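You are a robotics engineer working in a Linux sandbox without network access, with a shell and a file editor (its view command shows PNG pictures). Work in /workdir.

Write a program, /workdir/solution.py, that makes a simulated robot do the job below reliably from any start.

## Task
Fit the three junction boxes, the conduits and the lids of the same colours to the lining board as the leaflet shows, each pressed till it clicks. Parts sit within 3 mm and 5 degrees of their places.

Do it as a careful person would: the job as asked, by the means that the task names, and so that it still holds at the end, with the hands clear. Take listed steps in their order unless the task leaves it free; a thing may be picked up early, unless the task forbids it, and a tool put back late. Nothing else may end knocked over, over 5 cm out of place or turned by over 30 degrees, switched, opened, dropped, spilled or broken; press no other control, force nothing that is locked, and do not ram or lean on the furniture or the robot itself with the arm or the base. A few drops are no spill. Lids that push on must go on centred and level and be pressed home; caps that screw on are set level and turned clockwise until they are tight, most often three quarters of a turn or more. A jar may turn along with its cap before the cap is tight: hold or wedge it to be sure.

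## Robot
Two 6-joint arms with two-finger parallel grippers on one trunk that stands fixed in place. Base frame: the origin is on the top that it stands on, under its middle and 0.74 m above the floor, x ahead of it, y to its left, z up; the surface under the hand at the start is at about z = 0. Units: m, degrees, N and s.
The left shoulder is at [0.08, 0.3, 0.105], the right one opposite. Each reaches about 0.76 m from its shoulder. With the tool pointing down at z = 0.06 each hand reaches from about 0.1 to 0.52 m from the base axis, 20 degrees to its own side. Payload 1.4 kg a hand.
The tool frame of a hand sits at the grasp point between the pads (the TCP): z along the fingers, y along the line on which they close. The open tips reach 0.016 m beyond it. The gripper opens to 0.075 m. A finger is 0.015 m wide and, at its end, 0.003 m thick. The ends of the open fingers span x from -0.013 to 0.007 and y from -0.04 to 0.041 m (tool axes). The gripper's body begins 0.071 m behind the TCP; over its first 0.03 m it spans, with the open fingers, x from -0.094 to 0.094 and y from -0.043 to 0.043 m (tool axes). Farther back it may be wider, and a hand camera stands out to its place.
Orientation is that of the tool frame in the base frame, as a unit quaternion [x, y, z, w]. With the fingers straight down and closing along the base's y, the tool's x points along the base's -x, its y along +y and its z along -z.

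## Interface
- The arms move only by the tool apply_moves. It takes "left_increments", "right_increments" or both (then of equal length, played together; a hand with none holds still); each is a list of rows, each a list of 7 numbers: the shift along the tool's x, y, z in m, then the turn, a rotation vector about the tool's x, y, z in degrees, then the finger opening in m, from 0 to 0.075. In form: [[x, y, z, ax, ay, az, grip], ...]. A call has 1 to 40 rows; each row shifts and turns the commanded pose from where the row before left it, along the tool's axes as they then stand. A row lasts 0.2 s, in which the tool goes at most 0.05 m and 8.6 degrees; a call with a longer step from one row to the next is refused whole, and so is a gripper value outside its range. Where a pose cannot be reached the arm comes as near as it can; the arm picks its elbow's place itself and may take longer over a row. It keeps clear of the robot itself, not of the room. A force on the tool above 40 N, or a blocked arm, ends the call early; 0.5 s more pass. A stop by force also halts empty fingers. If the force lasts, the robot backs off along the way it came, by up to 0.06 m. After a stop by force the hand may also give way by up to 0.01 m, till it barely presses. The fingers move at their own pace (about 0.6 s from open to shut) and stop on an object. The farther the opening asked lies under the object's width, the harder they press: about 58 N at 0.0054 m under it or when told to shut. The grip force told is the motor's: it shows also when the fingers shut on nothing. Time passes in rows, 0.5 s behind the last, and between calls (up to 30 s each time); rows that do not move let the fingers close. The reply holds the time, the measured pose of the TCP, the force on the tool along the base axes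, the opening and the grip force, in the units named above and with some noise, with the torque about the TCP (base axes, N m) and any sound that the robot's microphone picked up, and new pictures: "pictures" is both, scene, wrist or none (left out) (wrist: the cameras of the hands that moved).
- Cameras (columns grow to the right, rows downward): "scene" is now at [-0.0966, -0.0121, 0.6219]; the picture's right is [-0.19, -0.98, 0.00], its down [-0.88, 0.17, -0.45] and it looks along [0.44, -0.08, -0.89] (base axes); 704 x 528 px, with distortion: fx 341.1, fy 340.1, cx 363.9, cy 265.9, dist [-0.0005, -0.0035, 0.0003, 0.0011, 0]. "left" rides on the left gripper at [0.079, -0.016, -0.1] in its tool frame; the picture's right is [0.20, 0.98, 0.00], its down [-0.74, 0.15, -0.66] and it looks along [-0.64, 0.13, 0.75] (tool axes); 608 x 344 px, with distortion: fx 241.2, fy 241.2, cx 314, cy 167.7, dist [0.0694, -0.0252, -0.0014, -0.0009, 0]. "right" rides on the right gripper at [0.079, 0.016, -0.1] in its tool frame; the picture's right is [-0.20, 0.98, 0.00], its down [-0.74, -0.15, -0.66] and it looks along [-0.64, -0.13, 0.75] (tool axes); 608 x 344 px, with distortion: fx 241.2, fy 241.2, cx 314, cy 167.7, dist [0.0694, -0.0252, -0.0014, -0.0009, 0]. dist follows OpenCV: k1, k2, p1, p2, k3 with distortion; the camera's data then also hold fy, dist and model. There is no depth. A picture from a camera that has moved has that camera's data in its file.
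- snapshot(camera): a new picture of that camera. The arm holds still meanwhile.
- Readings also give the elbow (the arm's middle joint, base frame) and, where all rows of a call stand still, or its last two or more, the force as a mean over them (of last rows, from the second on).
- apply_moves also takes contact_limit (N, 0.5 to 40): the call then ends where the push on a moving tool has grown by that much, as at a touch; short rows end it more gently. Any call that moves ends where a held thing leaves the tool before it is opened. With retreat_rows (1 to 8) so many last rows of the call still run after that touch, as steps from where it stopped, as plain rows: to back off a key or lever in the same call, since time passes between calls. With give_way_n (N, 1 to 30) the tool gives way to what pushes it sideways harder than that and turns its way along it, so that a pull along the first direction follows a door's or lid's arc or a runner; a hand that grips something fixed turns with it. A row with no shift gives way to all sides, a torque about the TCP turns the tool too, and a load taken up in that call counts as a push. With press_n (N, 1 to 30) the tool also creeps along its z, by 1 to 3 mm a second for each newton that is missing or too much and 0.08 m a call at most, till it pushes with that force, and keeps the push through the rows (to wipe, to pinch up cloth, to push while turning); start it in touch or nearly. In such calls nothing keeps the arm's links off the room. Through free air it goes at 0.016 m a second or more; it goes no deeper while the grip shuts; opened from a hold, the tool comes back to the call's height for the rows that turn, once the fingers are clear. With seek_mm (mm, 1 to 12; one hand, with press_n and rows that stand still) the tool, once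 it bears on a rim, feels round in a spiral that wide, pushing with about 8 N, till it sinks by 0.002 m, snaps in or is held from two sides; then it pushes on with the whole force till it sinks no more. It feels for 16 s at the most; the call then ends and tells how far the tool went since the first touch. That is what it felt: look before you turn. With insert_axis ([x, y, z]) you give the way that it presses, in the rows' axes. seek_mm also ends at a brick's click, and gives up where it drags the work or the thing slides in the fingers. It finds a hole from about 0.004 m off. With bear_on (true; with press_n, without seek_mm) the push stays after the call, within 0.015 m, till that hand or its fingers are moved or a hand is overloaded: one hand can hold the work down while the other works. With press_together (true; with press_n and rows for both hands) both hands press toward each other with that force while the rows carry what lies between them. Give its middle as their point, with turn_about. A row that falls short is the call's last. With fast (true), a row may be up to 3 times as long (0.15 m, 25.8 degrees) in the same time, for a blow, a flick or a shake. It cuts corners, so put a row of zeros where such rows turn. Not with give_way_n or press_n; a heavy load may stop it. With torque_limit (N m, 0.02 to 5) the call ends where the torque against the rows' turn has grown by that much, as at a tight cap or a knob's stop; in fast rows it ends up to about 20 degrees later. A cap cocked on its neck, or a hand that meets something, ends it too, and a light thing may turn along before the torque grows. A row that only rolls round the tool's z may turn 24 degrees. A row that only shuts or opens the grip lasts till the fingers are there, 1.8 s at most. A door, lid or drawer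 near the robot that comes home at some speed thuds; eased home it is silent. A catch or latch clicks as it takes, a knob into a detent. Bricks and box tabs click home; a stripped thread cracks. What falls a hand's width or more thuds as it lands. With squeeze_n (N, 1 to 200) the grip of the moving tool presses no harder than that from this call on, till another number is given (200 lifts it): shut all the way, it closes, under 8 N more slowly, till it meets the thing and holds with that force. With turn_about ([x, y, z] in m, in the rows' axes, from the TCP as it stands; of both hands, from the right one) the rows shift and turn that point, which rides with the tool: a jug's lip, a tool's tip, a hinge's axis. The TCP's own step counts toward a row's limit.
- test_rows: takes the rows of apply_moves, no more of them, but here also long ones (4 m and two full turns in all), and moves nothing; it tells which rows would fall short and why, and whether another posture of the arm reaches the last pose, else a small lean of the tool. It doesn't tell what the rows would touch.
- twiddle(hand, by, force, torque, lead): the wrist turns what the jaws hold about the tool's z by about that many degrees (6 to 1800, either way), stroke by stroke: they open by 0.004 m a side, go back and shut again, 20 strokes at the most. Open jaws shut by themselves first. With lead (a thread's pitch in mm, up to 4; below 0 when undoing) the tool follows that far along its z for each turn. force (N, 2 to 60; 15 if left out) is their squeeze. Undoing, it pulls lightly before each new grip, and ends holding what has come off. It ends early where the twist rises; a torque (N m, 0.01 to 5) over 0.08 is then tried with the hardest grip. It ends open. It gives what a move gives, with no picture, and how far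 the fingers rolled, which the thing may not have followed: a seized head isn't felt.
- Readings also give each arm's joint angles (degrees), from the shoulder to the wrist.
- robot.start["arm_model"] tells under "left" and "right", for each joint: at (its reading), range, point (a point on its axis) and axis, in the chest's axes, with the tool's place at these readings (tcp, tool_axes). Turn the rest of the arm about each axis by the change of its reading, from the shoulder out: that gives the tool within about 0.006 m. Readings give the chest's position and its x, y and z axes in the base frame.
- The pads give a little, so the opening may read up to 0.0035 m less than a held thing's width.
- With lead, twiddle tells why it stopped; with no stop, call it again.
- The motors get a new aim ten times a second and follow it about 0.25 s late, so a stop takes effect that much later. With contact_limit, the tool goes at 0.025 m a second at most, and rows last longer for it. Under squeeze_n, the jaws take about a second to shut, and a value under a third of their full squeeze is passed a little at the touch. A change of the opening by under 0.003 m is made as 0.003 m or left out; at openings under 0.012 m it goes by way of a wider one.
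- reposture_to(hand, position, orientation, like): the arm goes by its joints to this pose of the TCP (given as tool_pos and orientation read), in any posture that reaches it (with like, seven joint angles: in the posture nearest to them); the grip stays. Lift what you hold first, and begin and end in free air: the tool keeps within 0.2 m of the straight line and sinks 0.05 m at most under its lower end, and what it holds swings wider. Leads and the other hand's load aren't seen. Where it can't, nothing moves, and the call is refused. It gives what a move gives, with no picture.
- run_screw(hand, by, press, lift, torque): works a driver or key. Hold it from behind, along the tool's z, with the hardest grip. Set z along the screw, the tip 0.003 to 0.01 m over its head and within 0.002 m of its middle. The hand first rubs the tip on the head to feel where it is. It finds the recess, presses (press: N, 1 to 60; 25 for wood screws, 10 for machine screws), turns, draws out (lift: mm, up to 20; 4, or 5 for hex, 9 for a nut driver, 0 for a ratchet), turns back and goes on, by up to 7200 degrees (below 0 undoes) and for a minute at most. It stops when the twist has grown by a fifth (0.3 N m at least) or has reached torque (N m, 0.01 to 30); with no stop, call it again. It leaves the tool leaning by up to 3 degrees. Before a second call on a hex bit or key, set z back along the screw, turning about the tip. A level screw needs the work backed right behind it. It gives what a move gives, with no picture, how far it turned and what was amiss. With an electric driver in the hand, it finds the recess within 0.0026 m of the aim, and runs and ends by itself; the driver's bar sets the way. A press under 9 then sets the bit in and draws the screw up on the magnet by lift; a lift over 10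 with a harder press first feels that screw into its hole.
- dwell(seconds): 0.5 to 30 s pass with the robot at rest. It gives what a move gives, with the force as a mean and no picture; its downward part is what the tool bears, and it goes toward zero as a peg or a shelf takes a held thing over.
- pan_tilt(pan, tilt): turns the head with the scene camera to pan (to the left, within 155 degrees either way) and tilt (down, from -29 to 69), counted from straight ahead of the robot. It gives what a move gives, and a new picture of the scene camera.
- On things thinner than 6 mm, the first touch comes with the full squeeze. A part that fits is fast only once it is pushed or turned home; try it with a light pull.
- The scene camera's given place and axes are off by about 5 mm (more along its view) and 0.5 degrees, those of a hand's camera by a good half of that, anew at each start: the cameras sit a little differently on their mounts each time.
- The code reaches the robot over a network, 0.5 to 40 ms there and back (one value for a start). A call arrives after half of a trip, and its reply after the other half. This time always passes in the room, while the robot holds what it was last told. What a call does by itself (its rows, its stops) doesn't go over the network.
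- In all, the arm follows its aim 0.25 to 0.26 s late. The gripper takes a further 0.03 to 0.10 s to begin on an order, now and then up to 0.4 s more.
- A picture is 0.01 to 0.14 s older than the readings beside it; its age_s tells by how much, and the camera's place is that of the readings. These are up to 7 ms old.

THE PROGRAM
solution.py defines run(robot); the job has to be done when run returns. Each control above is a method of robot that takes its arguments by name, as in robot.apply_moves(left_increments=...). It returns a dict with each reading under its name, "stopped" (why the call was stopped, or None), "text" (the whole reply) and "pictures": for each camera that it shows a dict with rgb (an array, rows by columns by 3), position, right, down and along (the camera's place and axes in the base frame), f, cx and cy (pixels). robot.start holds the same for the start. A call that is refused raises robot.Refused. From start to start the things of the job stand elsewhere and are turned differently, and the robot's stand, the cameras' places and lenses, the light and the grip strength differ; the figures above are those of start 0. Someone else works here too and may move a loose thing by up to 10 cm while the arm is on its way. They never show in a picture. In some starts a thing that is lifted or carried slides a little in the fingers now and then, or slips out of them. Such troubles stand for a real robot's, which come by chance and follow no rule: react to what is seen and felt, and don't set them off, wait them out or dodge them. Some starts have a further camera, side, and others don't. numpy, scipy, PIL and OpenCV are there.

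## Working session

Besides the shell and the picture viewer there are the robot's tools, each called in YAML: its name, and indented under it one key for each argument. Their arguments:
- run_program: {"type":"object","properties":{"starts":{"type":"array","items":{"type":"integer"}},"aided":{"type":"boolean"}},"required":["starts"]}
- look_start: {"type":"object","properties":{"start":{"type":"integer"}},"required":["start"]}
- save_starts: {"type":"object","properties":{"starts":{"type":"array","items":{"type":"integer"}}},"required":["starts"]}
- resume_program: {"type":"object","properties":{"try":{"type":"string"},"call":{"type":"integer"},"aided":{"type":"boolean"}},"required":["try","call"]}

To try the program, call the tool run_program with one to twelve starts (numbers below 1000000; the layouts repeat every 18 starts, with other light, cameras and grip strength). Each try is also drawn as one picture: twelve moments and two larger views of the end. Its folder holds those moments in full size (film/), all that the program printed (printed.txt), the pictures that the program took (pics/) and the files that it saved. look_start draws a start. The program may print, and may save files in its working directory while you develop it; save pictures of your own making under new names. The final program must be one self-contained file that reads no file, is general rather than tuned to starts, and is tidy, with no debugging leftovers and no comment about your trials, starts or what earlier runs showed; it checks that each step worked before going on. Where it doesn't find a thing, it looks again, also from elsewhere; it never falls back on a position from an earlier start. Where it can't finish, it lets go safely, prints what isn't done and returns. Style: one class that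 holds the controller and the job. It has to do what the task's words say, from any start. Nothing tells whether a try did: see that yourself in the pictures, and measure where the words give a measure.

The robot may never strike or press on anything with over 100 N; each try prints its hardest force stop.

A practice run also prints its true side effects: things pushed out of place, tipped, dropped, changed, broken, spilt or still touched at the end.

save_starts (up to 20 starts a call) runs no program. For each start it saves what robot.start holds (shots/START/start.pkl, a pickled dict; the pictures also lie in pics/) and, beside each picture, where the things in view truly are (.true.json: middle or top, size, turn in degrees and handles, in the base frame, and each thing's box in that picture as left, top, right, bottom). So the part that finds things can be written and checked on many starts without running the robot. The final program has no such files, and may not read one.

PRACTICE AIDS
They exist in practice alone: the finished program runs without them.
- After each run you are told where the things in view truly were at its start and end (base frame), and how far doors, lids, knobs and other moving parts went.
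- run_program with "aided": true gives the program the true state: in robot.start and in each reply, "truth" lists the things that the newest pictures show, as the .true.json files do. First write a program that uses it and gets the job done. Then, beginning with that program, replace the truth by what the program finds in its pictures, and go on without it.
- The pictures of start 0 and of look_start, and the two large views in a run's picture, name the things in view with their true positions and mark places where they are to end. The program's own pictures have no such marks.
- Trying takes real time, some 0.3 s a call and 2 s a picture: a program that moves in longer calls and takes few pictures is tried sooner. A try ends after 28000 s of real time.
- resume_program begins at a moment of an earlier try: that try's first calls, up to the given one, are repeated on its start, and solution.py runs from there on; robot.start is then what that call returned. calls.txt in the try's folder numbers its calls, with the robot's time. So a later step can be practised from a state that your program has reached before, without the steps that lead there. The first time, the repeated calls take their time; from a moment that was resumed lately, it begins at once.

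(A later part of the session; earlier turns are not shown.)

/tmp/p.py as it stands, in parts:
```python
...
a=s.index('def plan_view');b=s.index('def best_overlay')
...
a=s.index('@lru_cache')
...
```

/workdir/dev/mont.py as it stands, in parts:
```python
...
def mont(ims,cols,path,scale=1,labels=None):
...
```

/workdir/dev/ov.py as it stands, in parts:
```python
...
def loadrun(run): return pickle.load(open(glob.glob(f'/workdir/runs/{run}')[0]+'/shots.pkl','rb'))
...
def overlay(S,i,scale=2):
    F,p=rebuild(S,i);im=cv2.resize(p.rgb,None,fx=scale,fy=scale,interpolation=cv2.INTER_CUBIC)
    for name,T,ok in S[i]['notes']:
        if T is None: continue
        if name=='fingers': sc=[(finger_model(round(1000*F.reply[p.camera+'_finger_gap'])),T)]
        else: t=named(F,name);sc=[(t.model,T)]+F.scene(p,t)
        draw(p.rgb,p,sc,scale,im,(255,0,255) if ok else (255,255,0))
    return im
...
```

```bash
cd /workdir; cat runs/014_start27/log.txt | cut -c1-260 | head -90
```

```text
  pic2 #13 sight board True fit 0.83 487 moved [ 8.9 -1.9 -0.   0.   0.  -0.5] cam [-0.2  0.2 -4.7  0.3  0.1 -0.1]
  pic0 #13 sight board True fit 0.76 532 moved [ 0. -0. -0. -0.  0.  0.] cam [-1.1  0.6 -4.8  0.4  0.2 -0.2]
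  pic1 #13 sight board True fit 0.80 500 moved [ 0. -0.  0. -0.  0.  0.] cam [-0.9  0.7 -5.3  0.3  0.2 -0.2]
  pic2 #13 sight board True fit 0.83 487 moved [ 0. -0.  0. -0.  0.  0.] cam [-0.9  0.6 -0.6  0.1  0.1 -0.1]
  pic0 #13 sight rack True fit 0.70 778 moved [-0.8  3.1  0.   0.  -0.  -0.3] cam [ 0.  -0.2 -0.5 -0.  -0.  -0.1]
  pic1 #13 sight orange box True fit 0.65 0.72 0.86 0.73 272 moved [  1.2  -2.1   0.   -0.    0.  178.5] cam [-0.1 -0.3  0.1 -0.   0.  -0. ]
  pic2 #13 sight blue box True fit 0.61 0.61 0.47 0.49 411 moved [-1.6 -1.1  0.   0.  -0.  -2.1] cam [ 0.1 -0.6  0.2 -0.  -0.   0. ]
  pic1 #13 sight green box True fit 0.63 0.57 0.65 0.69 442 moved [  0.3   0.9  -0.   -0.   -0.  -86.5] cam [ 0.1 -0.1  0.  -0.  -0.   0. ]
  pic1 #13 sight orange lid True fit 0.96 106 moved [ 0.6 -0.6  0.   0.   0.  -0.4] cam [-0.  -0.1  0.  -0.   0.   0. ]
  pic1 #13 sight blue lid True fit 0.90 118 moved [ 0.2 -1.7  0.   0.   0.  -0.7] cam [ 0. -0.  0. -0. -0.  0.]
  pic1 #13 sight green lid False fit 0.00 0 moved [-0. -0.  0.  0.  0. -0.] cam [ 0.  0.  0.  0.  0. -0.]
 plan orange box right final cost 1.0 q [ 20.  -6. 132.  35. -16. -39.] -> [66. 44. 58. 55.  9. 22.] 0.1s
  pic3 fingers fit 0.76 126 [ 1.3 -0.5  0.9  0.1  0.1 -0. ]
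  pic3 #16 sight board True fit 0.78 481 moved [ 0. -0.  0. -0.  0.  0.] cam [22.  -6.9 -1.7 -4.3 -1.   2.9]
  pic4 #18 sight board True fit 0.71 424 moved [ 0. -0. -0.  0.  0.  0.] cam [ 5.1  1.2 -2.4  0.  -0.3 -0.2]
  pic5 #20 sight board True fit 0.65 454 moved [-0.  0.  0. -0. -0. -0.] cam [-5.7 -2.1  4.  -0.4  0.3  0.3]
  pic6 #22 sight orange box True fit 0.93 0.74 0.65 0.75 251 moved [-2.  -0.1 -0.   0.  -0.  -0.6] cam [-0.1  4.2  0.   0.1  0.1  0.2]
 plan orange box right final cost 1.1 q [ 22.  -6. 135.  31. -21. -37.] -> [63. 39. 70. 46. 13. 26.] 0.1s
  pic7 #24 sight orange box True fit 0.93 0.80 0.73 0.81 336 moved [-1.5 -0.  -0.   0.  -0.   0.6] cam [-0.4  1.3  0.2  0.3  0.   0.3]
  settle 1 err [-0.2  0.  -0.4] 0.20
  #26 glide True err [-0.5 -1.2 -1.4] 0.67 F [1.8, 1.2, 1.8]
  #27 fingers 0 0.0551 51.1
  #28 glide True err [-1.2  0.3 -0.7] 0.43 F [-1.6, -1.2, -4.0]
  pic8 load True fit 0.71 310 moved [ 0.9 -0.4  0.5 -0.6  0.3  0.6]
  pic8 #30 sight board True fit 0.83 389 moved [-0.  0.  0.  0.  0. -0.] cam [-2.3 -4.1  0.1  0.4 -0.2 -0.7]
  settle 3 err [ 0.1 -1.7 -0.2] 0.28
  pic9 load True fit 0.73 296 moved [-0.3 -0.3  0.  -0.1  0.   0.7]
  pic9 #34 sight board True fit 0.76 346 moved [-0.  0.  0.  0.  0.  0.] cam [-1.2 -0.6 -0.4  0.1 -0.1 -0.1]
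  settle 3 err [0.7 0.4 0.5] 0.16
  pic10 load True fit 0.72 302 moved [-0.2 -0.2  0.1 -0.   0.1  0.3]
  pic10 #38 sight board True fit 0.75 368 moved [ 0. -0. -0. -0.  0. -0.] cam [ 0.5  0.4  0.1  0.   0.  -0.1]
  settle 3 err [ 0.4 -0.3  0.5] 0.06
  pic11 load True fit 0.73 298 moved [-0.  -0.   0.  -0.   0.   0.1]
  pic11 #42 sight board True fit 0.75 363 moved [ 0. -0.  0.  0.  0. -0.] cam [ 0.5  0.   0.1  0.   0.  -0.1]
  #43 glide True err [-0.2  2.1 11.7] 0.93 F [0.9, 2.4, 7.1]
  #52 press () {} False [-0.   8.2 10.9  2.9 -0.5  0.2] F [[0.0, -1.0, 9.1], [-1.5, -2.5, 9.8], [0.0, -0.5, 11.9], [-1.3, -3.1, 15.4], [-2.1, -5.1, 18.3], [-3.1, -7.2, 21.5], [-3.4, -8.3, 21.9], [-3.7, -8.3, 21.7], [-3.6, -4.5, 0.0]]
  #53 glide True err [-0.2  0.4 -0.7] 0.28 F [-1.4, -2.0, -3.9]
  pic12 load True fit 0.75 314 moved [ 0.1  0.   0.1 -0.3  0.2 -0.1]
  pic12 #54 sight board True fit 0.81 416 moved [-0.  0.  0.  0.  0.  0.] cam [-0.7 -0.2 -0.2  0.1 -0.  -0.1]
  settle 3 err [-0.5  0.6 -1.2] 0.13
  pic13 load True fit 0.75 294 moved [-0.1 -0.2  0.   0.  -0.1  0.2]
  pic13 #58 sight board True fit 0.75 363 moved [ 0. -0.  0.  0.  0.  0.] cam [ 0.2 -0.1  0.2  0.  -0.  -0.1]
  settle 3 err [ 0.5 -0.9 -0.8] 0.23
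  pic14 load True fit 0.73 295 moved [-0.  -0.1  0.  -0.  -0.   0. ]
  pic14 #62 sight board True fit 0.73 366 moved [ 0. -0.  0.  0.  0. -0.] cam [ 0.4 -0.  -0.1  0.   0.  -0. ]
  settle 3 err [1.  1.2 3.6] 0.45
  pic15 load True fit 0.75 306 moved [-0.  -0.1  0.  -0.   0.1  0. ]
  pic15 #66 sight board True fit 0.75 369 moved [-0.  0. -0. -0.  0.  0.] cam [-0.3  0.  -0.1 -0.  -0.  -0. ]
  settle 1 err [-0.3 -0.1 -0.2] 0.34
  #68 glide True err [ 2.4  4.4 11.8] 1.97 F [1.0, 2.6, 6.1]
  #77 press () {} False [ 6.8 11.5 12.6  3.7 -2.   0.1] F [[3.1, 2.2, 8.0], [0.6, 1.2, 10.6], [-0.6, 0.8, 12.3], [0.6, -1.4, 14.3], [-2.1, -4.4, 17.2], [-1.6, -6.6, 20.5], [-2.1, -8.0, 21.2], [-2.0, -10.1, 24.2], [-0.8, -2.1, 1.4]]
  #78 glide True err [-0.2 -1.2 -2.2] 0.62 F [-0.3, -0.7, -2.1]
  pic16 load True fit 0.72 311 moved [ 0.1  0.2  0.  -0.4  0.1 -0.3]
  pic16 #79 sight board True fit 0.82 424 moved [-0.  0.  0.  0. -0.  0.] cam [-1.1 -0.2 -0.3  0.1 -0.1 -0. ]
  settle 3 err [-0.4 -0.6 -1.4] 0.32
  pic17 load True fit 0.76 292 moved [-0.  -0.1 -0.   0.  -0.1  0.3]
  pic17 #83 sight board True fit 0.80 331 moved [ 0. -0.  0.  0.  0. -0.] cam [ 0.5 -0.   0.   0.   0.  -0.1]
  settle 1 err [-0.2  0.7 -0.1] 0.10
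  pic18 load True fit 0.74 295 moved [-0.  -0.1  0.  -0.   0.1  0. ]
  pic18 #85 sight board True fit 0.75 363 moved [ 0.  0.  0.  0.  0. -0.] cam [ 0.3 -0.2 -0.2  0.   0.  -0. ]
  settle 1 err [0.3 0.  0.3] 0.10
  pic19 load True fit 0.72 295 moved [-0. -0.  0.  0.  0.  0.]
  pic19 #87 sight board True fit 0.73 365 moved [-0.  0. -0. -0.  0. -0.] cam [-0.   0.2 -0.1 -0.   0.  -0. ]
  #88 glide True err [ 0.2  1.6 11.6] 1.03 F [0.6, 1.0, 6.7]
  #97 press () {} False [ 0.6  9.3 11.1  3.2 -0.5  0.1] F [[0.2, 1.9, 6.8], [0.0, 0.6, 10.4], [-0.7, -1.1, 14.0], [-1.5, -3.8, 16.0], [-3.2, -5.2, 17.8], [-3.5, -7.2, 19.8], [-3.7, -10.2, 23.6], [-3.2, -7.4, 22.4], [-3.4, -4.9, 1.7]]
  #98 glide True err [-0.6 -0.2 -3.6] 0.38 F [0.2, -1.1, -2.8]
  #99 fingers 0.074 0.0741 0.1
  #100 glide True err [0.1 0.2 2.8] 0.69 F [-2.9, -5.6, -3.2]
  pic20 #101 sight board True fit 0.77 225 moved [-0. -0. -0.  0.  0.  0.] cam [-0.7  0.4  0.2  0.  -0.1 -0.1]
  pic20 #101 sight orange box False fit 0.14 294 moved [ 0.  0.  0. -0.  0.  0.] cam [-0.  0. -0. -0.  0.  0.]
 CHECK orange box None [-0.1  9.1 31.4  3.  -0.2  0.2] t 190.2 real 283
 plan blue box right final cost 4.1 q [-1. 46. 63. 66. 39. 79.] -> [ 58.  -7. 131.  37. -33. -49.] 0.1s
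  pic21 #103 sight blue box True fit 0.91 0.68 0.49 0.79 104 moved [ 2.3  0.9 -0.   0.   0.   1.6] cam [ 0.3  2.2 -0.7 -0.2 -0.1 -0.3]
 plan blue box right final cost 4.5 q [-1. 47. 62. 67. 39. 81.] -> [ 59.  -7. 131.  36. -33. -49.] 0.1s
  pic22 #105 sight blue box True fit 0.89 0.57 0.48 0.80 263 moved [ 2.  -0.5 -0.   0.  -0.   0.5] cam [ 0.9  2.4 -0.9  0.2 -0.1 -0.4]
  settle 3 err [ 0.1 -0.8  0.3] 0.13
  #109 glide True err [ 2.   0.  11.4] 1.66 F [-1.1, -0.2, 0.6]
SETBACK the fingers met something
```

```bash
cd /workdir; tail -8 runs/014_start23/log.txt | cut -c1-260; cd dev; OMP_NUM_THREADS=1 python3 ov.py 014_start27 '[11,19,20,22]' 2 1.6
```

```text
  pic26 load True fit 0.73 365 moved [ 0.6  0.3 -0.4  0.3 -0.3 -0.1]
  settle 1 err [-0.4 -0.9 -0.1] 0.34
  #115 glide True err [-0.2 -0.7  2.2] 0.26 F [0.6, 0.2, 7.6]
  #116 fingers 0.074 0.0741 0.0
  #117 glide True err [-0.1  0.4  2. ] 0.49 F [-0.5, -1.0, -2.5]
 plan green box left final cost 0.1 q [-85.  33.  82.  54.  -1.  -6.] -> [-34.  30.  80.  60.   4.  32.] 0.1s
  pic27 #124 sight green box False fit 0.11 0.15 0.14 0.07 442 moved [0. 0. 0. 0. 0. 0.] cam [ 0. -0.  0.  0.  0. -0.]
SETBACK it is not where it was seen
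```

View /workdir/view/a.png

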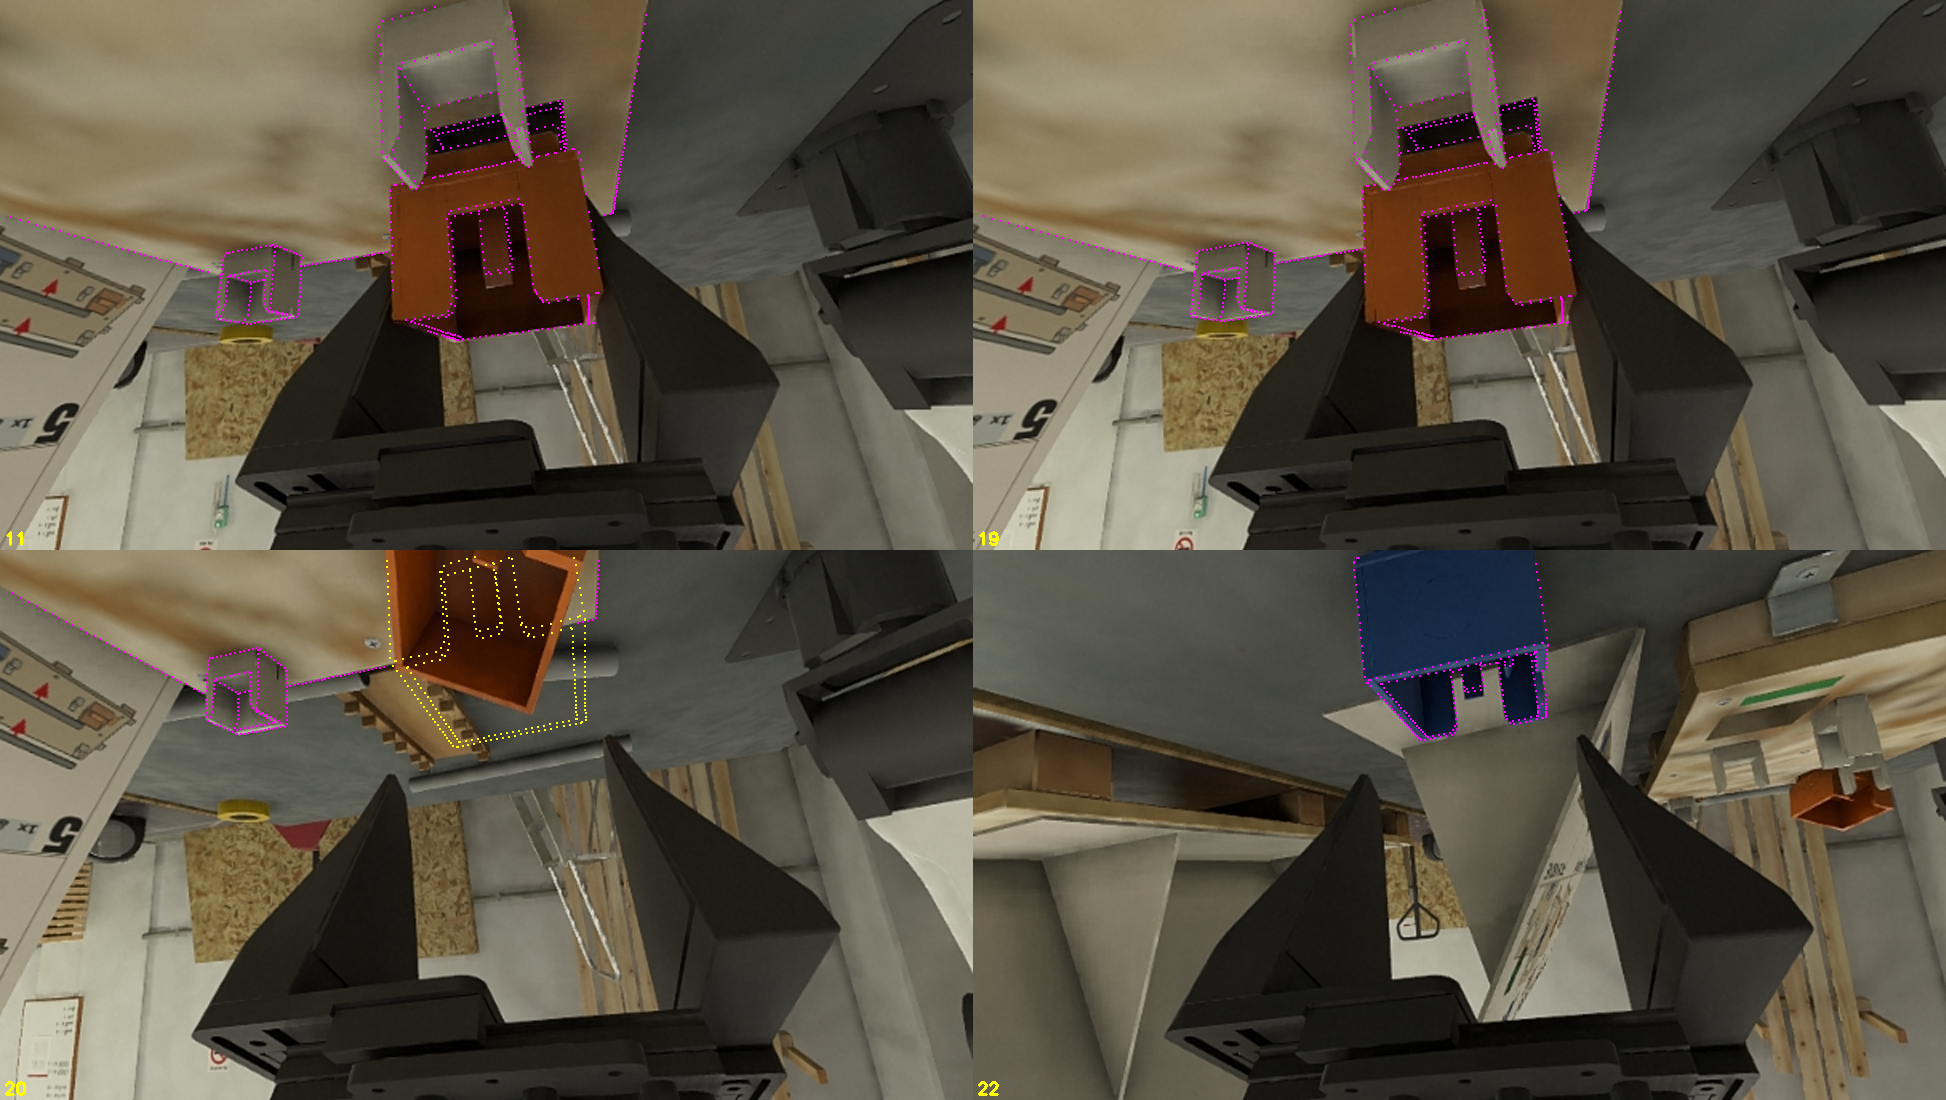

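```bash
cd /workdir; for s in 19 31 21 23 27 34; do echo == $s; grep -E -B1 "press|CHECK|STOP" runs/014_start$s/log.txt | grep -E "glide|press|CHECK|STOP" | sed -E 's/F \[\[.*\], (\[[^]]*\]), \[[^]]*\]\]$/Fmax \1/' | cut -c1-150; done
```

```text
== 19
  #41 glide True err [-0.2 -0.5  2.4] 0.10 F [0.6, 0.5, 2.8]
  #50 press () {} False [ 0.6 -1.   0.6  0.7 -0.5 -0.3] Fmax [-0.8, -1.7, 30.4]
  #68 press () {} True [ 0.2 -0.5 -0.4  0.7 -0.4  0.2] Fmax [2.3, 4.5, 20.3]
 CHECK orange box None [ 0.5 -0.3  0.4 -0.2  0.2  0.4] t 143.2 real 206
  #91 press () {} True [ 0.5 -0.  -1.3  0.3 -0.7  0.2] Fmax [-6.9, -1.8, 25.2]
 CHECK blue box None [ 0.5 -0.3  0.3 -0.1  0.3 -0.5] t 184.9 real 267
  #117 press () {} True [-0.5  1.3 -0.4  0.1 -0.8 -0.1] Fmax [3.1, 0.1, 20.3]
 CHECK green box None [ 0.5  0.   0.5 -0.1 -0.3 -1. ] t 232.4 real 336
  #176 press () {} True [ 1.3  0.5 -0.5  1.1 -1.   0.3] Fmax [0.6, 1.9, 11.3]
 CHECK orange lid None [ 0.8 -0.  -0.3  0.8  0.4 -0.3] t 346.8 real 475
  #199 press () {} True [ 0.9 -0.6 -1.3  0.4 -0.1 -0.1] F [[0.6, 1.3, 13.5], [-2.6, 2.2, -0.3]]
 CHECK blue lid None [ 1.1  0.2 -1.2 -0.4  0.8 -0.3] t 389.3 real 536
  #229 press () {} True [ 1.  -1.4 -0.4 -0.1 -0.8 -0.1] F [[4.1, 1.3, 10.0], [-0.9, 1.1, 0.1]]
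 CHECK green lid None [ 0.9 -0.2 -0.6 -0.5 -0.5 -0. ] t 447.7 real 616
== 31
  #40 press () {} True [ 0.9 -0.6  0.6 -0.3 -0.7 -0.2] Fmax [2.1, -0.8, 24.8]
 CHECK orange box None [ 0.  -0.4  0.4 -0.1 -0.   0. ] t 91.2 real 120
  #78 glide True err [-1.9 -1.2  2.2] 0.50 F [0.4, 1.2, 5.1]
  #85 press () {} False [-1.4 -1.1  1.2  0.7  0.  -0.2] Fmax [-0.2, 1.0, 31.9]
  #92 glide True err [-0.3 -0.3  1.8] 0.24 F [-0.1, 0.6, 6.2]
  #98 press () {} False [-0.6  0.   2.2  0.8 -0.3 -0.2] Fmax [-0.4, 0.8, 30.1]
  #108 glide True err [-0.2 -0.3  1.9] 0.34 F [-1.0, 0.5, 5.0]
  #115 press () {} False [-0.  -0.8  2.   0.3 -0.3  0.1] Fmax [-0.3, 1.5, 31.3]
 CHECK blue box None [ 1.2 -0.3 27.3  0.  -0.2  0.1] t 231.7 real 319
  #149 press () {} True [-0.5  0.2 -0.7  0.2 -0.9  0.2] Fmax [1.2, 1.4, 24.2]
 CHECK green box None [ 0.4 -0.2  0.5 -0.2 -0.2 -0.2] t 294.7 real 410
== 21
  #37 glide True err [-1.   0.7  1.8] 0.18 F [1.4, 5.3, 5.2]
  #49 press () {} False [ 1.6 -0.2  3.5  0.4 -1.5  0.1] Fmax [-7.4, -2.4, 29.2]
  #62 glide True err [0.2 0.  1.5] 0.25 F [0.1, 5.1, 3.5]
  #74 press () {} False [ 1.6 -0.5  3.7  0.  -1.   0.6] Fmax [-7.8, -3.9, 29.0]
  #89 glide True err [-0.3  0.5  2.3] 0.35 F [0.2, 0.4, 1.6]
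  #101 press () {} False [ 1.   0.5  1.8  0.4 -0.8  0.4] Fmax [-8.6, -3.9, 28.2]
 CHECK orange box None [ 1.   1.2 28.1  0.5 -0.9  0.3] t 187.3 real 280
  #146 press () {} True [ 1.1 -0.9  0.4  0.2 -0.5 -0.2] Fmax [2.5, 4.4, 21.8]
 CHECK blue box None [ 0.2 -0.3  0.6 -0.2  0.1  0. ] t 275.8 real 408
  #176 glide True err [-1.4 -0.2 18.2] 0.76 F [1.5, 0.3, 31.3]
  #177 press () {} False [-1.3 -0.  18.2  0.7 -0.4  0.1] F [[1.6, -0.2, 30.7]]
   #195 apply_moves {} STOP stopped in row 7 (right hand): the force on the tool passed its limit at 41 N (the readings are from after the stop); the 
  #195 glide False err [ 0.2  3.2 25.8] 1.75 F [0.1, 1.1, 2.3]
  #204 press () {} False [ 0.4  4.2 26.3  1.8 -1.8  0.6] Fmax [-0.1, -0.3, 30.4]
  #222 glide True err [-0.9 -0.6 18.7] 1.14 F [-1.2, -0.4, 33.9]
  #223 press () {} False [-0.5 -0.5 18.8  0.8 -0.9  0.1] F [[-1.5, -0.3, 33.5]]
 CHECK green box None [ 1.5  2.1 12.  -1.5 -2.7  1.1] t 436.3 real 680
  #282 press () {} True [ 0.2 -0.7  5.4 -0.7 -0.9 89.9] Fmax [0.9, 1.9, 8.5]
 CHECK orange lid None [-0.2 -1.8  4.4  1.3 -1.   0.2] t 550.4 real 838
  #308 press () {} True [ 1.5  0.   0.3  0.4 -0.8 -0.1] F [[1.6, 0.0, 13.9], [0.2, -0.1, 0.1]]
 CHECK blue lid None [ 1.4  0.7 -0.6 -0.6  0.4 -0.1] t 597.6 real 903
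  #337 press () {} True [ 0.3 -0.2  1.1  0.3 -0.8 -0.1] Fmax [1.2, 0.6, 13.2]
 CHECK green lid None [-0.5 -0.3  1.4 -0.5 -1.4 -0.5] t 650.2 real 983
== 23
  #39 press () {} True [-0.6  0.2  0.5 -0.2  0.2 -0.2] Fmax [0.5, -0.6, 26.3]
 CHECK orange box None [-0.2  0.   0.8 -0.1  0.1 -0.5] t 89.7 real 127
  #68 glide True err [ 1.   1.7 10.4] 0.92 F [-0.3, 1.9, 6.2]
  #78 press () {} False [ 1.9  2.5  9.5  2.2 -1.7 -0.5] Fmax [-11.0, -7.9, 30.1]
  #99 press () {} True [ 0.4 -2.5 -0.3  0.3 -1.5 -0.4] Fmax [-5.3, 1.1, 18.4]
 CHECK blue box None [-0.2  0.2  0.2 -0.2 -0.4 -0.1] t 212.0 real 301
== 27
  #43 glide True err [-0.2  2.1 11.7] 0.93 F [0.9, 2.4, 7.1]
  #52 press () {} False [-0.   8.2 10.9  2.9 -0.5  0.2] Fmax [-3.7, -8.3, 21.7]
  #68 glide True err [ 2.4  4.4 11.8] 1.97 F [1.0, 2.6, 6.1]
  #77 press () {} False [ 6.8 11.5 12.6  3.7 -2.   0.1] Fmax [-2.0, -10.1, 24.2]
  #88 glide True err [ 0.2  1.6 11.6] 1.03 F [0.6, 1.0, 6.7]
  #97 press () {} False [ 0.6  9.3 11.1  3.2 -0.5  0.1] Fmax [-3.2, -7.4, 22.4]
 CHECK orange box None [-0.1  9.1 31.4  3.  -0.2  0.2] t 190.2 real 283
== 34
  #65 press () {} True [ 0.3  0.1  0.1 -0.1 -0.5 -0.1] Fmax [1.2, -3.3, 25.4]
 CHECK orange box None [ 0.6  0.   0.3 -0.1  0.2 -0.4] t 153.3 real 193
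  #88 glide True err [ 0.2 -0.1  0.2] 0.27 F [-1.3, -3.5, 1.3]
  #94 press () {} False [ 0.2 -0.2  0.2  0.5 -0.5 -0.3] Fmax [-9.8, -2.3, 31.2]
  #103 glide True err [ 0.4 -0.2  6.4] 0.34 F [-3.4, -1.2, 7.7]
  #109 press () {} False [ 0.5 -0.6 -0.7 -0.1 -1.1  0.1] Fmax [-14.0, -3.1, 30.7]
  #115 glide True err [-0.3  0.   0.2] 0.24 F [-0.8, 1.5, 3.0]
  #121 press () {} False [-0.1 -0.1 -0.8  0.6 -0.8  0.4] Fmax [-11.6, -4.1, 30.5]
 CHECK blue box None [-0.6 -0.5 24.7  0.8 -0.9  0.5] t 253.1 real 345
  #160 press () {} True [ 0.  -0.3 -2.1  0.4 -1.6  0.1] Fmax [-6.6, -3.1, 30.1]
 CHECK green box None [ 0.4 -0.   0.6 -0.1 -0.2  0.3] t 329.7 real 454
  #217 press () {} True [ 0.6 -0.7 -0.5  0.5 -0.4  0.1] Fmax [-0.8, 2.1, 9.8]
 CHECK orange lid None [ 1.   0.6 -0.1 -0.  -0.2 -0.1] t 452.2 real 623
  #236 press () {} True [-0.1 -0.9 -0.   0.5 -0.3  0.1] F [[0.6, 1.1, 10.3], [-1.6, -2.1, 1.2]]
 CHECK blue lid None [-0.1 -0.9 -0.   0.5 -0.3  0.1] t 483.1 real 672
  #262 press () {} True [ 0.9 -0.4 -1.2  0.6 -1.1 -0.2] Fmax [1.7, 1.0, 13.4]
 CHECK green lid None [ 1.3  0.6 -0.6  0.2 -0.6  0.5] t 527.3 real 742
```

```bash
cd /workdir; grep -n -A48 "plan green box" runs/014_start21/log.txt | tail -62 | cut -c1-230; grep -A22 "plan blue box" runs/014_start31/log.txt | grep -E "plan|pic" | cut -c1-200 | tail -12
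```

```text
110: plan green box right final cost 2.8 q [ 10.   1. 129.  60.  -5.  41.] -> [  16.   21.   98.   62.    9. -104.] 0.1s
111-  pic30 #151 sight green box True fit 0.95 0.80 0.68 0.84 439 moved [-0.   0.6 -0.   0.  -0.  -0. ] cam [-0.   0.1 -0.5 -0.2 -0.1 -0. ]
112: plan green box right final cost 2.8 q [ 10.   1. 128.  60.  -5.  41.] -> [  16.   20.   98.   62.    9. -104.] 0.1s
113-  pic31 #153 sight green box True fit 0.90 0.76 0.65 0.80 439 moved [ 0.4  0.2  0.   0.  -0.   0. ] cam [ 0.  -0.3  0.2 -0.1 -0.1 -0. ]
114-  settle 2 err [-0.4 -0.6 -0.5] 0.15
115-  #156 glide True err [-1.   0.2 -0.5] 0.29 F [-1.4, -1.7, 0.7]
116-  #157 fingers 0 0.0552 53.8
117-  #158 glide True err [ 0.9 -0.4  0.7] 0.38 F [-0.3, -0.5, -2.2]
118-  pic32 load True fit 0.85 396 moved [ 0.6 -0.7  0.2  0.6  0.1  0. ]
119-  pic32 #160 sight board True fit 0.64 319 moved [-0.  0. -0. -0.  0.  0.] cam [0.8 3.2 0.7 0.4 0.2 0.6]
120-  settle 3 err [0.7 0.7 3.4] 0.61
121-  pic33 load True fit 0.87 394 moved [ 0.   0.1  0.   0.1  0.  -0. ]
122-  pic33 #164 sight board True fit 0.66 280 moved [ 0. -0. -0.  0.  0.  0.] cam [-1.   0.5 -0.9  0.1  0.2  0.1]
123-  settle 3 err [0.5 0.6 3.8] 0.63
124-  pic34 load True fit 0.85 395 moved [ 0.  -0.  -0.   0.  -0.   0.1]
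125-  pic34 #168 sight board True fit 0.59 284 moved [ 0. -0.  0.  0.  0. -0.] cam [-0.7 -0.7 -0.5  0.   0.   0. ]
126-  settle 3 err [-0.1  1.8  3.4] 0.53
127-  pic35 load True fit 0.85 393 moved [-0. -0. -0. -0.  0.  0.]
128-  pic35 #172 sight board True fit 0.65 285 moved [-0.  0. -0. -0.  0.  0.] cam [ 0.1  0.6 -0.1  0.1  0.1  0.1]
129-  settle 3 err [0.1 1.2 3.6] 0.54
130-  #176 glide True err [-1.4 -0.2 18.2] 0.76 F [1.5, 0.3, 31.3]
131-  #177 press () {} False [-1.3 -0.  18.2  0.7 -0.4  0.1] F [[1.6, -0.2, 30.7]]
132-  #178 glide True err [  1.2   0.5 -18.5] 0.70 F [-4.1, 0.6, 1.2]
133-  pic36 load True fit 0.84 394 moved [ 0. -0.  0. -0. -0. -0.]
134-  pic36 #179 sight board True fit 0.66 306 moved [-0. -0.  0. -0.  0. -0.] cam [-0.1 -0.7 -0.8  0.1  0.   0. ]
135-  settle 3 err [1.  1.3 3. ] 0.64
136-  pic37 load True fit 0.85 395 moved [ 0. -0. -0.  0.  0. -0.]
137-  pic37 #183 sight board True fit 0.61 290 moved [ 0. -0. -0.  0.  0. -0.] cam [-0.7  0.  -0.3  0.   0.  -0.1]
138-  settle 3 err [-0.6  1.5  2. ] 0.63
139-  pic38 load True fit 0.83 396 moved [-0. -0.  0.  0.  0. -0.]
140-  pic38 #187 sight board True fit 0.54 294 moved [-0.  0. -0.  0. -0. -0.] cam [ 0.5  0.1 -0.3  0.  -0.   0. ]
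141-  settle 3 err [0.2 1.  0.9] 0.47
142-  pic39 load True fit 0.83 396 moved [ 0.  -0.  -0.  -0.  -0.1  0. ]
143-  pic39 #191 sight board True fit 0.45 300 moved [ 0. -0. -0.  0. -0.  0.] cam [-0.  -0.1 -0.6 -0.  -0.   0. ]
144-  settle 3 err [-0.5  1.1  0.5] 0.38
145-   #195 apply_moves {} STOP stopped in row 7 (right hand): the force on the tool passed its limit at 41 N (the readings are from after the stop); the commanded pose is now the measured one {}
146-  #195 glide False err [ 0.2  3.2 25.8] 1.75 F [0.1, 1.1, 2.3]
147-  #204 press () {} False [ 0.4  4.2 26.3  1.8 -1.8  0.6] F [[4.1, 0.0, 12.3], [3.1, 1.6, 18.0], [2.4, 0.2, 23.1], [2.6, -0.2, 24.4], [2.0, 0.2, 27.6], [0.3, -1.1, 28.3], [0.5, -0.5, 29.8], [-0.1, -0.3, 30.4], [-3.4, -0.7, 1.0]
148-  #205 glide True err [-2.  -1.9 -6.8] 1.31 F [-1.2, -0.1, -2.0]
149-  pic40 load True fit 0.84 391 moved [-0.1 -0.  -0.  -0.   0.1 -0.1]
150-  pic40 #206 sight board True fit 0.66 297 moved [-0.  0.  0. -0.  0.  0.] cam [ 0.2  1.3  1.8 -0.   0.1  0.1]
151-  settle 3 err [0.5 1.4 3.6] 0.74
152-  pic41 load True fit 0.83 395 moved [ 0.1  0.   0.   0.  -0.1  0.1]
153-  pic41 #210 sight board True fit 0.63 293 moved [-0.  0. -0.  0.  0.  0.] cam [ 0.1  0.6 -0.4  0.  -0.   0.2]
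154-  settle 3 err [0.7 0.9 3.9] 0.68
155-  pic42 load True fit 0.84 392 moved [-0. -0. -0. -0.  0. -0.]
156-  pic42 #214 sight board True fit 0.66 291 moved [ 0. -0. -0.  0.  0.  0.] cam [-0.3 -0.1 -0.4  0.   0.   0. ]
157-  settle 3 err [0.5 1.3 3.4] 0.41
158-  pic43 load True fit 0.83 394 moved [ 0.  0.  0. -0.  0.  0.]
159-  pic43 #218 sight board True fit 0.63 303 moved [-0. -0. -0. -0.  0. -0.] cam [ 0.   0.1 -0.2  0.1  0.   0. ]
160-  settle 3 err [0.8 1.  3.7] 0.67
 plan blue box right final cost 1.2 q [-16.  46.  60.  63. -16. -61.] -> [ 52.   1. 117.  48. -15. -51.] 0.1s
  pic16 #56 sight blue box True fit 0.90 0.72 0.57 0.76 413 moved [ 0.  -0.6 -0.  -0.  -0.   0.7] cam [-0.2  2.3 -1.4  0.4  0.   0.1]
  pic17 load True fit 0.55 321 moved [-0.7 -0.3 -0.8 -0.4 -1.8 -0.1]
  pic17 #64 sight board True fit 0.80 195 moved [-0.  0.  0.  0.  0. -0.] cam [-0.   0.2  2.3 -0.3  0.  -0.1]
  pic18 load True fit 0.55 329 moved [ 0.2 -0.2  0.2 -0.5 -1.  -0.3]
  pic18 #68 sight board True fit 0.54 200 moved [-0. -0. -0.  0. -0. -0.] cam [ 0.6  2.7 -0.1  0.   0.  -0. ]
  pic19 load True fit 0.48 315 moved [-0.1  0.   1.3  0.4 -2.3 -0.2]
  pic19 #72 sight board True fit 0.66 268 moved [-0.  0.  0. -0.  0. -0.] cam [-0.6 -0.1  0.9 -0.2 -0.   0.1]
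  pic20 load True fit 0.49 353 moved [ 0.4 -0.2 -0.2 -0.1 -2.3 -0.7]
  pic20 #76 sight board True fit 0.71 251 moved [ 0. -0.  0. -0.  0.  0.] cam [ 0.5 -2.2 -0.3  0.   0.1  0. ]
  pic21 load True fit 0.65 350 moved [ 1.5 -0.2  0.7 -0.5 -2.5  0.2]
  pic21 #87 sight board True fit 0.76 253 moved [-0. -0.  0.  0. -0. -0.] cam [ 0.5 -0.4  0.4  0.  -0.  -0.1]
```

```bash
cd /workdir/dev; cat > t26.py <<'E'
from ov import *
L=[('014_start21',33),('014_start31',18),('014_start31',20),('014_start23',27)]
mont([overlay(loadrun(r),i,1.6) for r,i in L],2,'/workdir/view/a.png',1,[f'{r[-2:]}/{i}' for r,i in L])
E
OMP_NUM_THREADS=1 python3 t26.py
```

```text
(no output)
```

View /workdir/view/a.png

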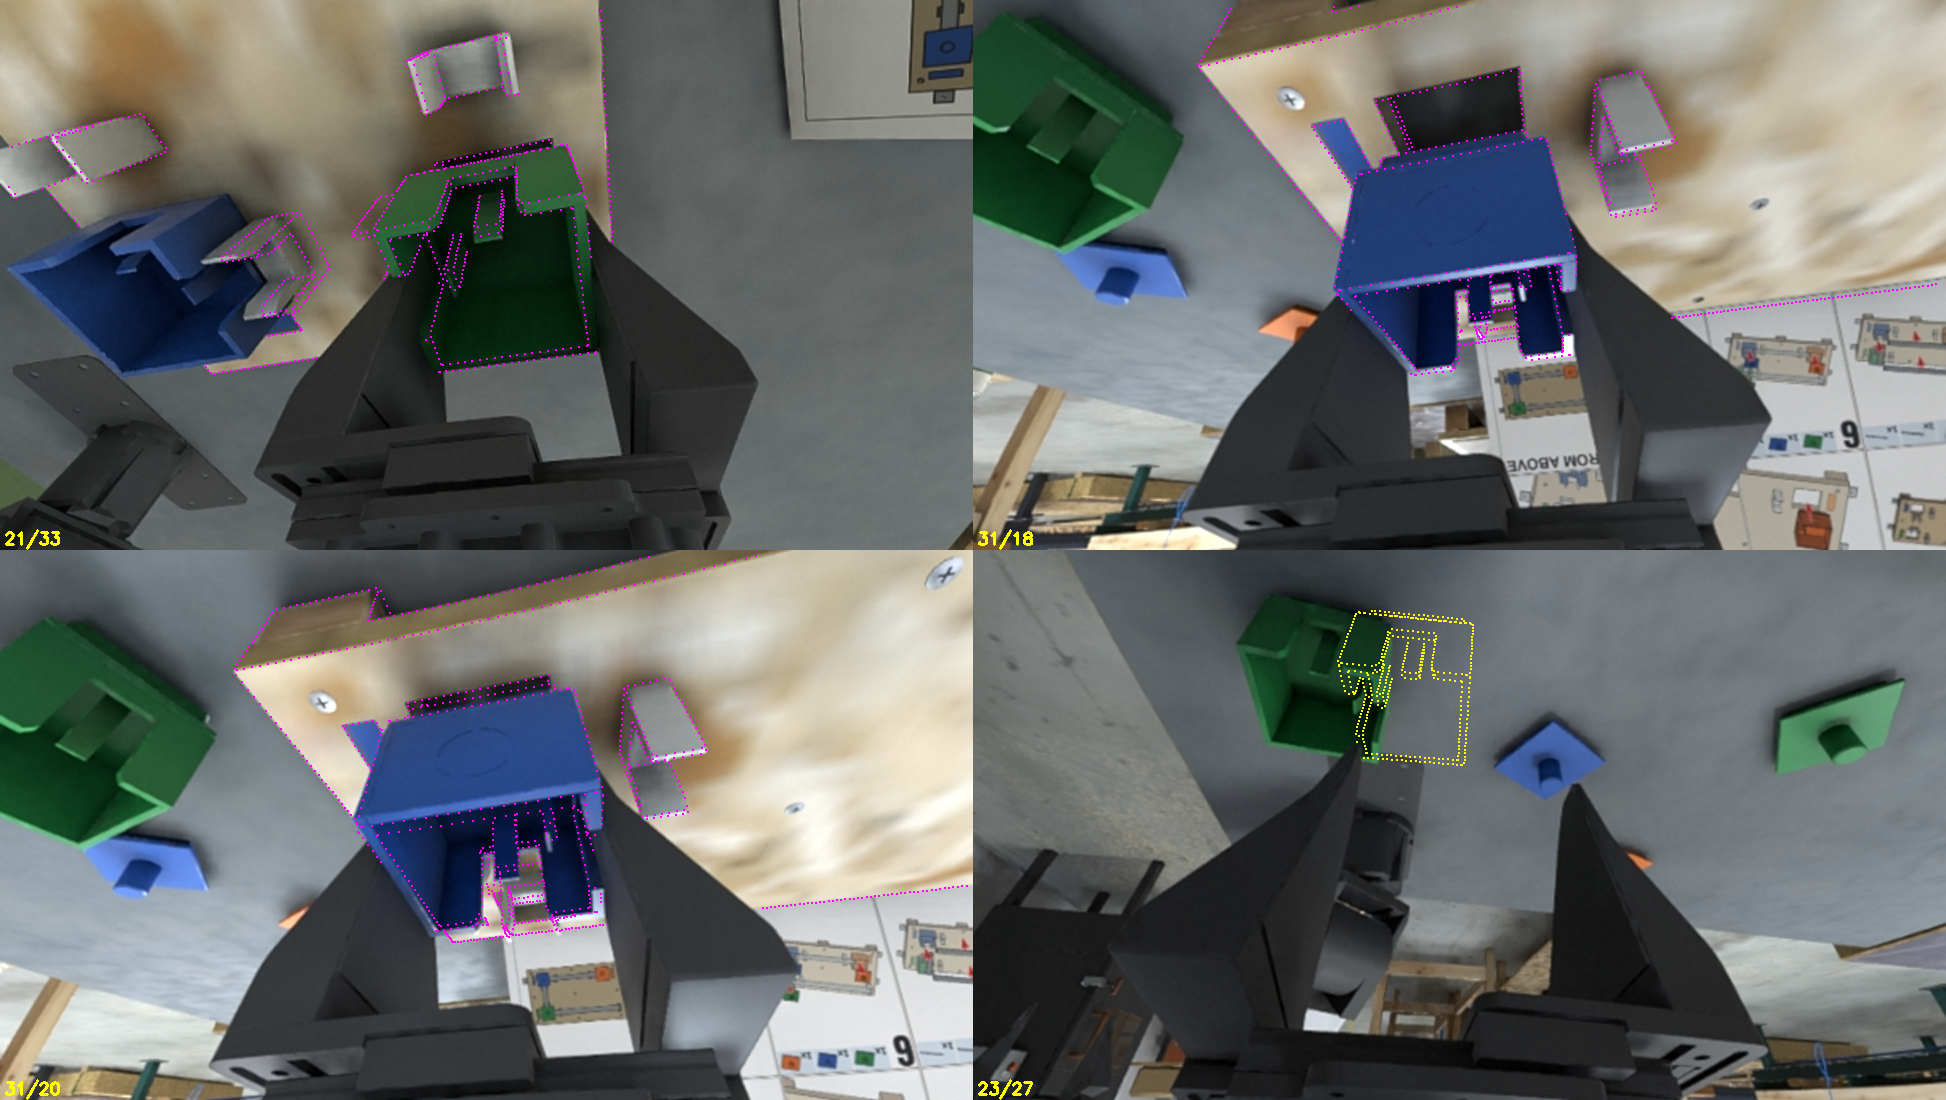

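```bash
cd /workdir/dev; cat > t26.py <<'E'
from ov import *
import sys
def crop(r,i,x0,y0,w,h,sc):
    im=overlay(loadrun(r),i,sc);return im[int(y0*sc):int((y0+h)*sc),int(x0*sc):int((x0+w)*sc)]
L=[('014_start21',33,80,80),('014_start21',39,80,80),('014_start31',18,200,60),('014_start21',32,80,60)]
mont([crop(r,i,x,y,200,140,4) for r,i,x,y in L],2,'/workdir/view/a.png',1,[f'{r[-2:]}/{i}' for r,i,_,_ in L])
E
OMP_NUM_THREADS=1 python3 t26.py
```

```text
(no output)
```

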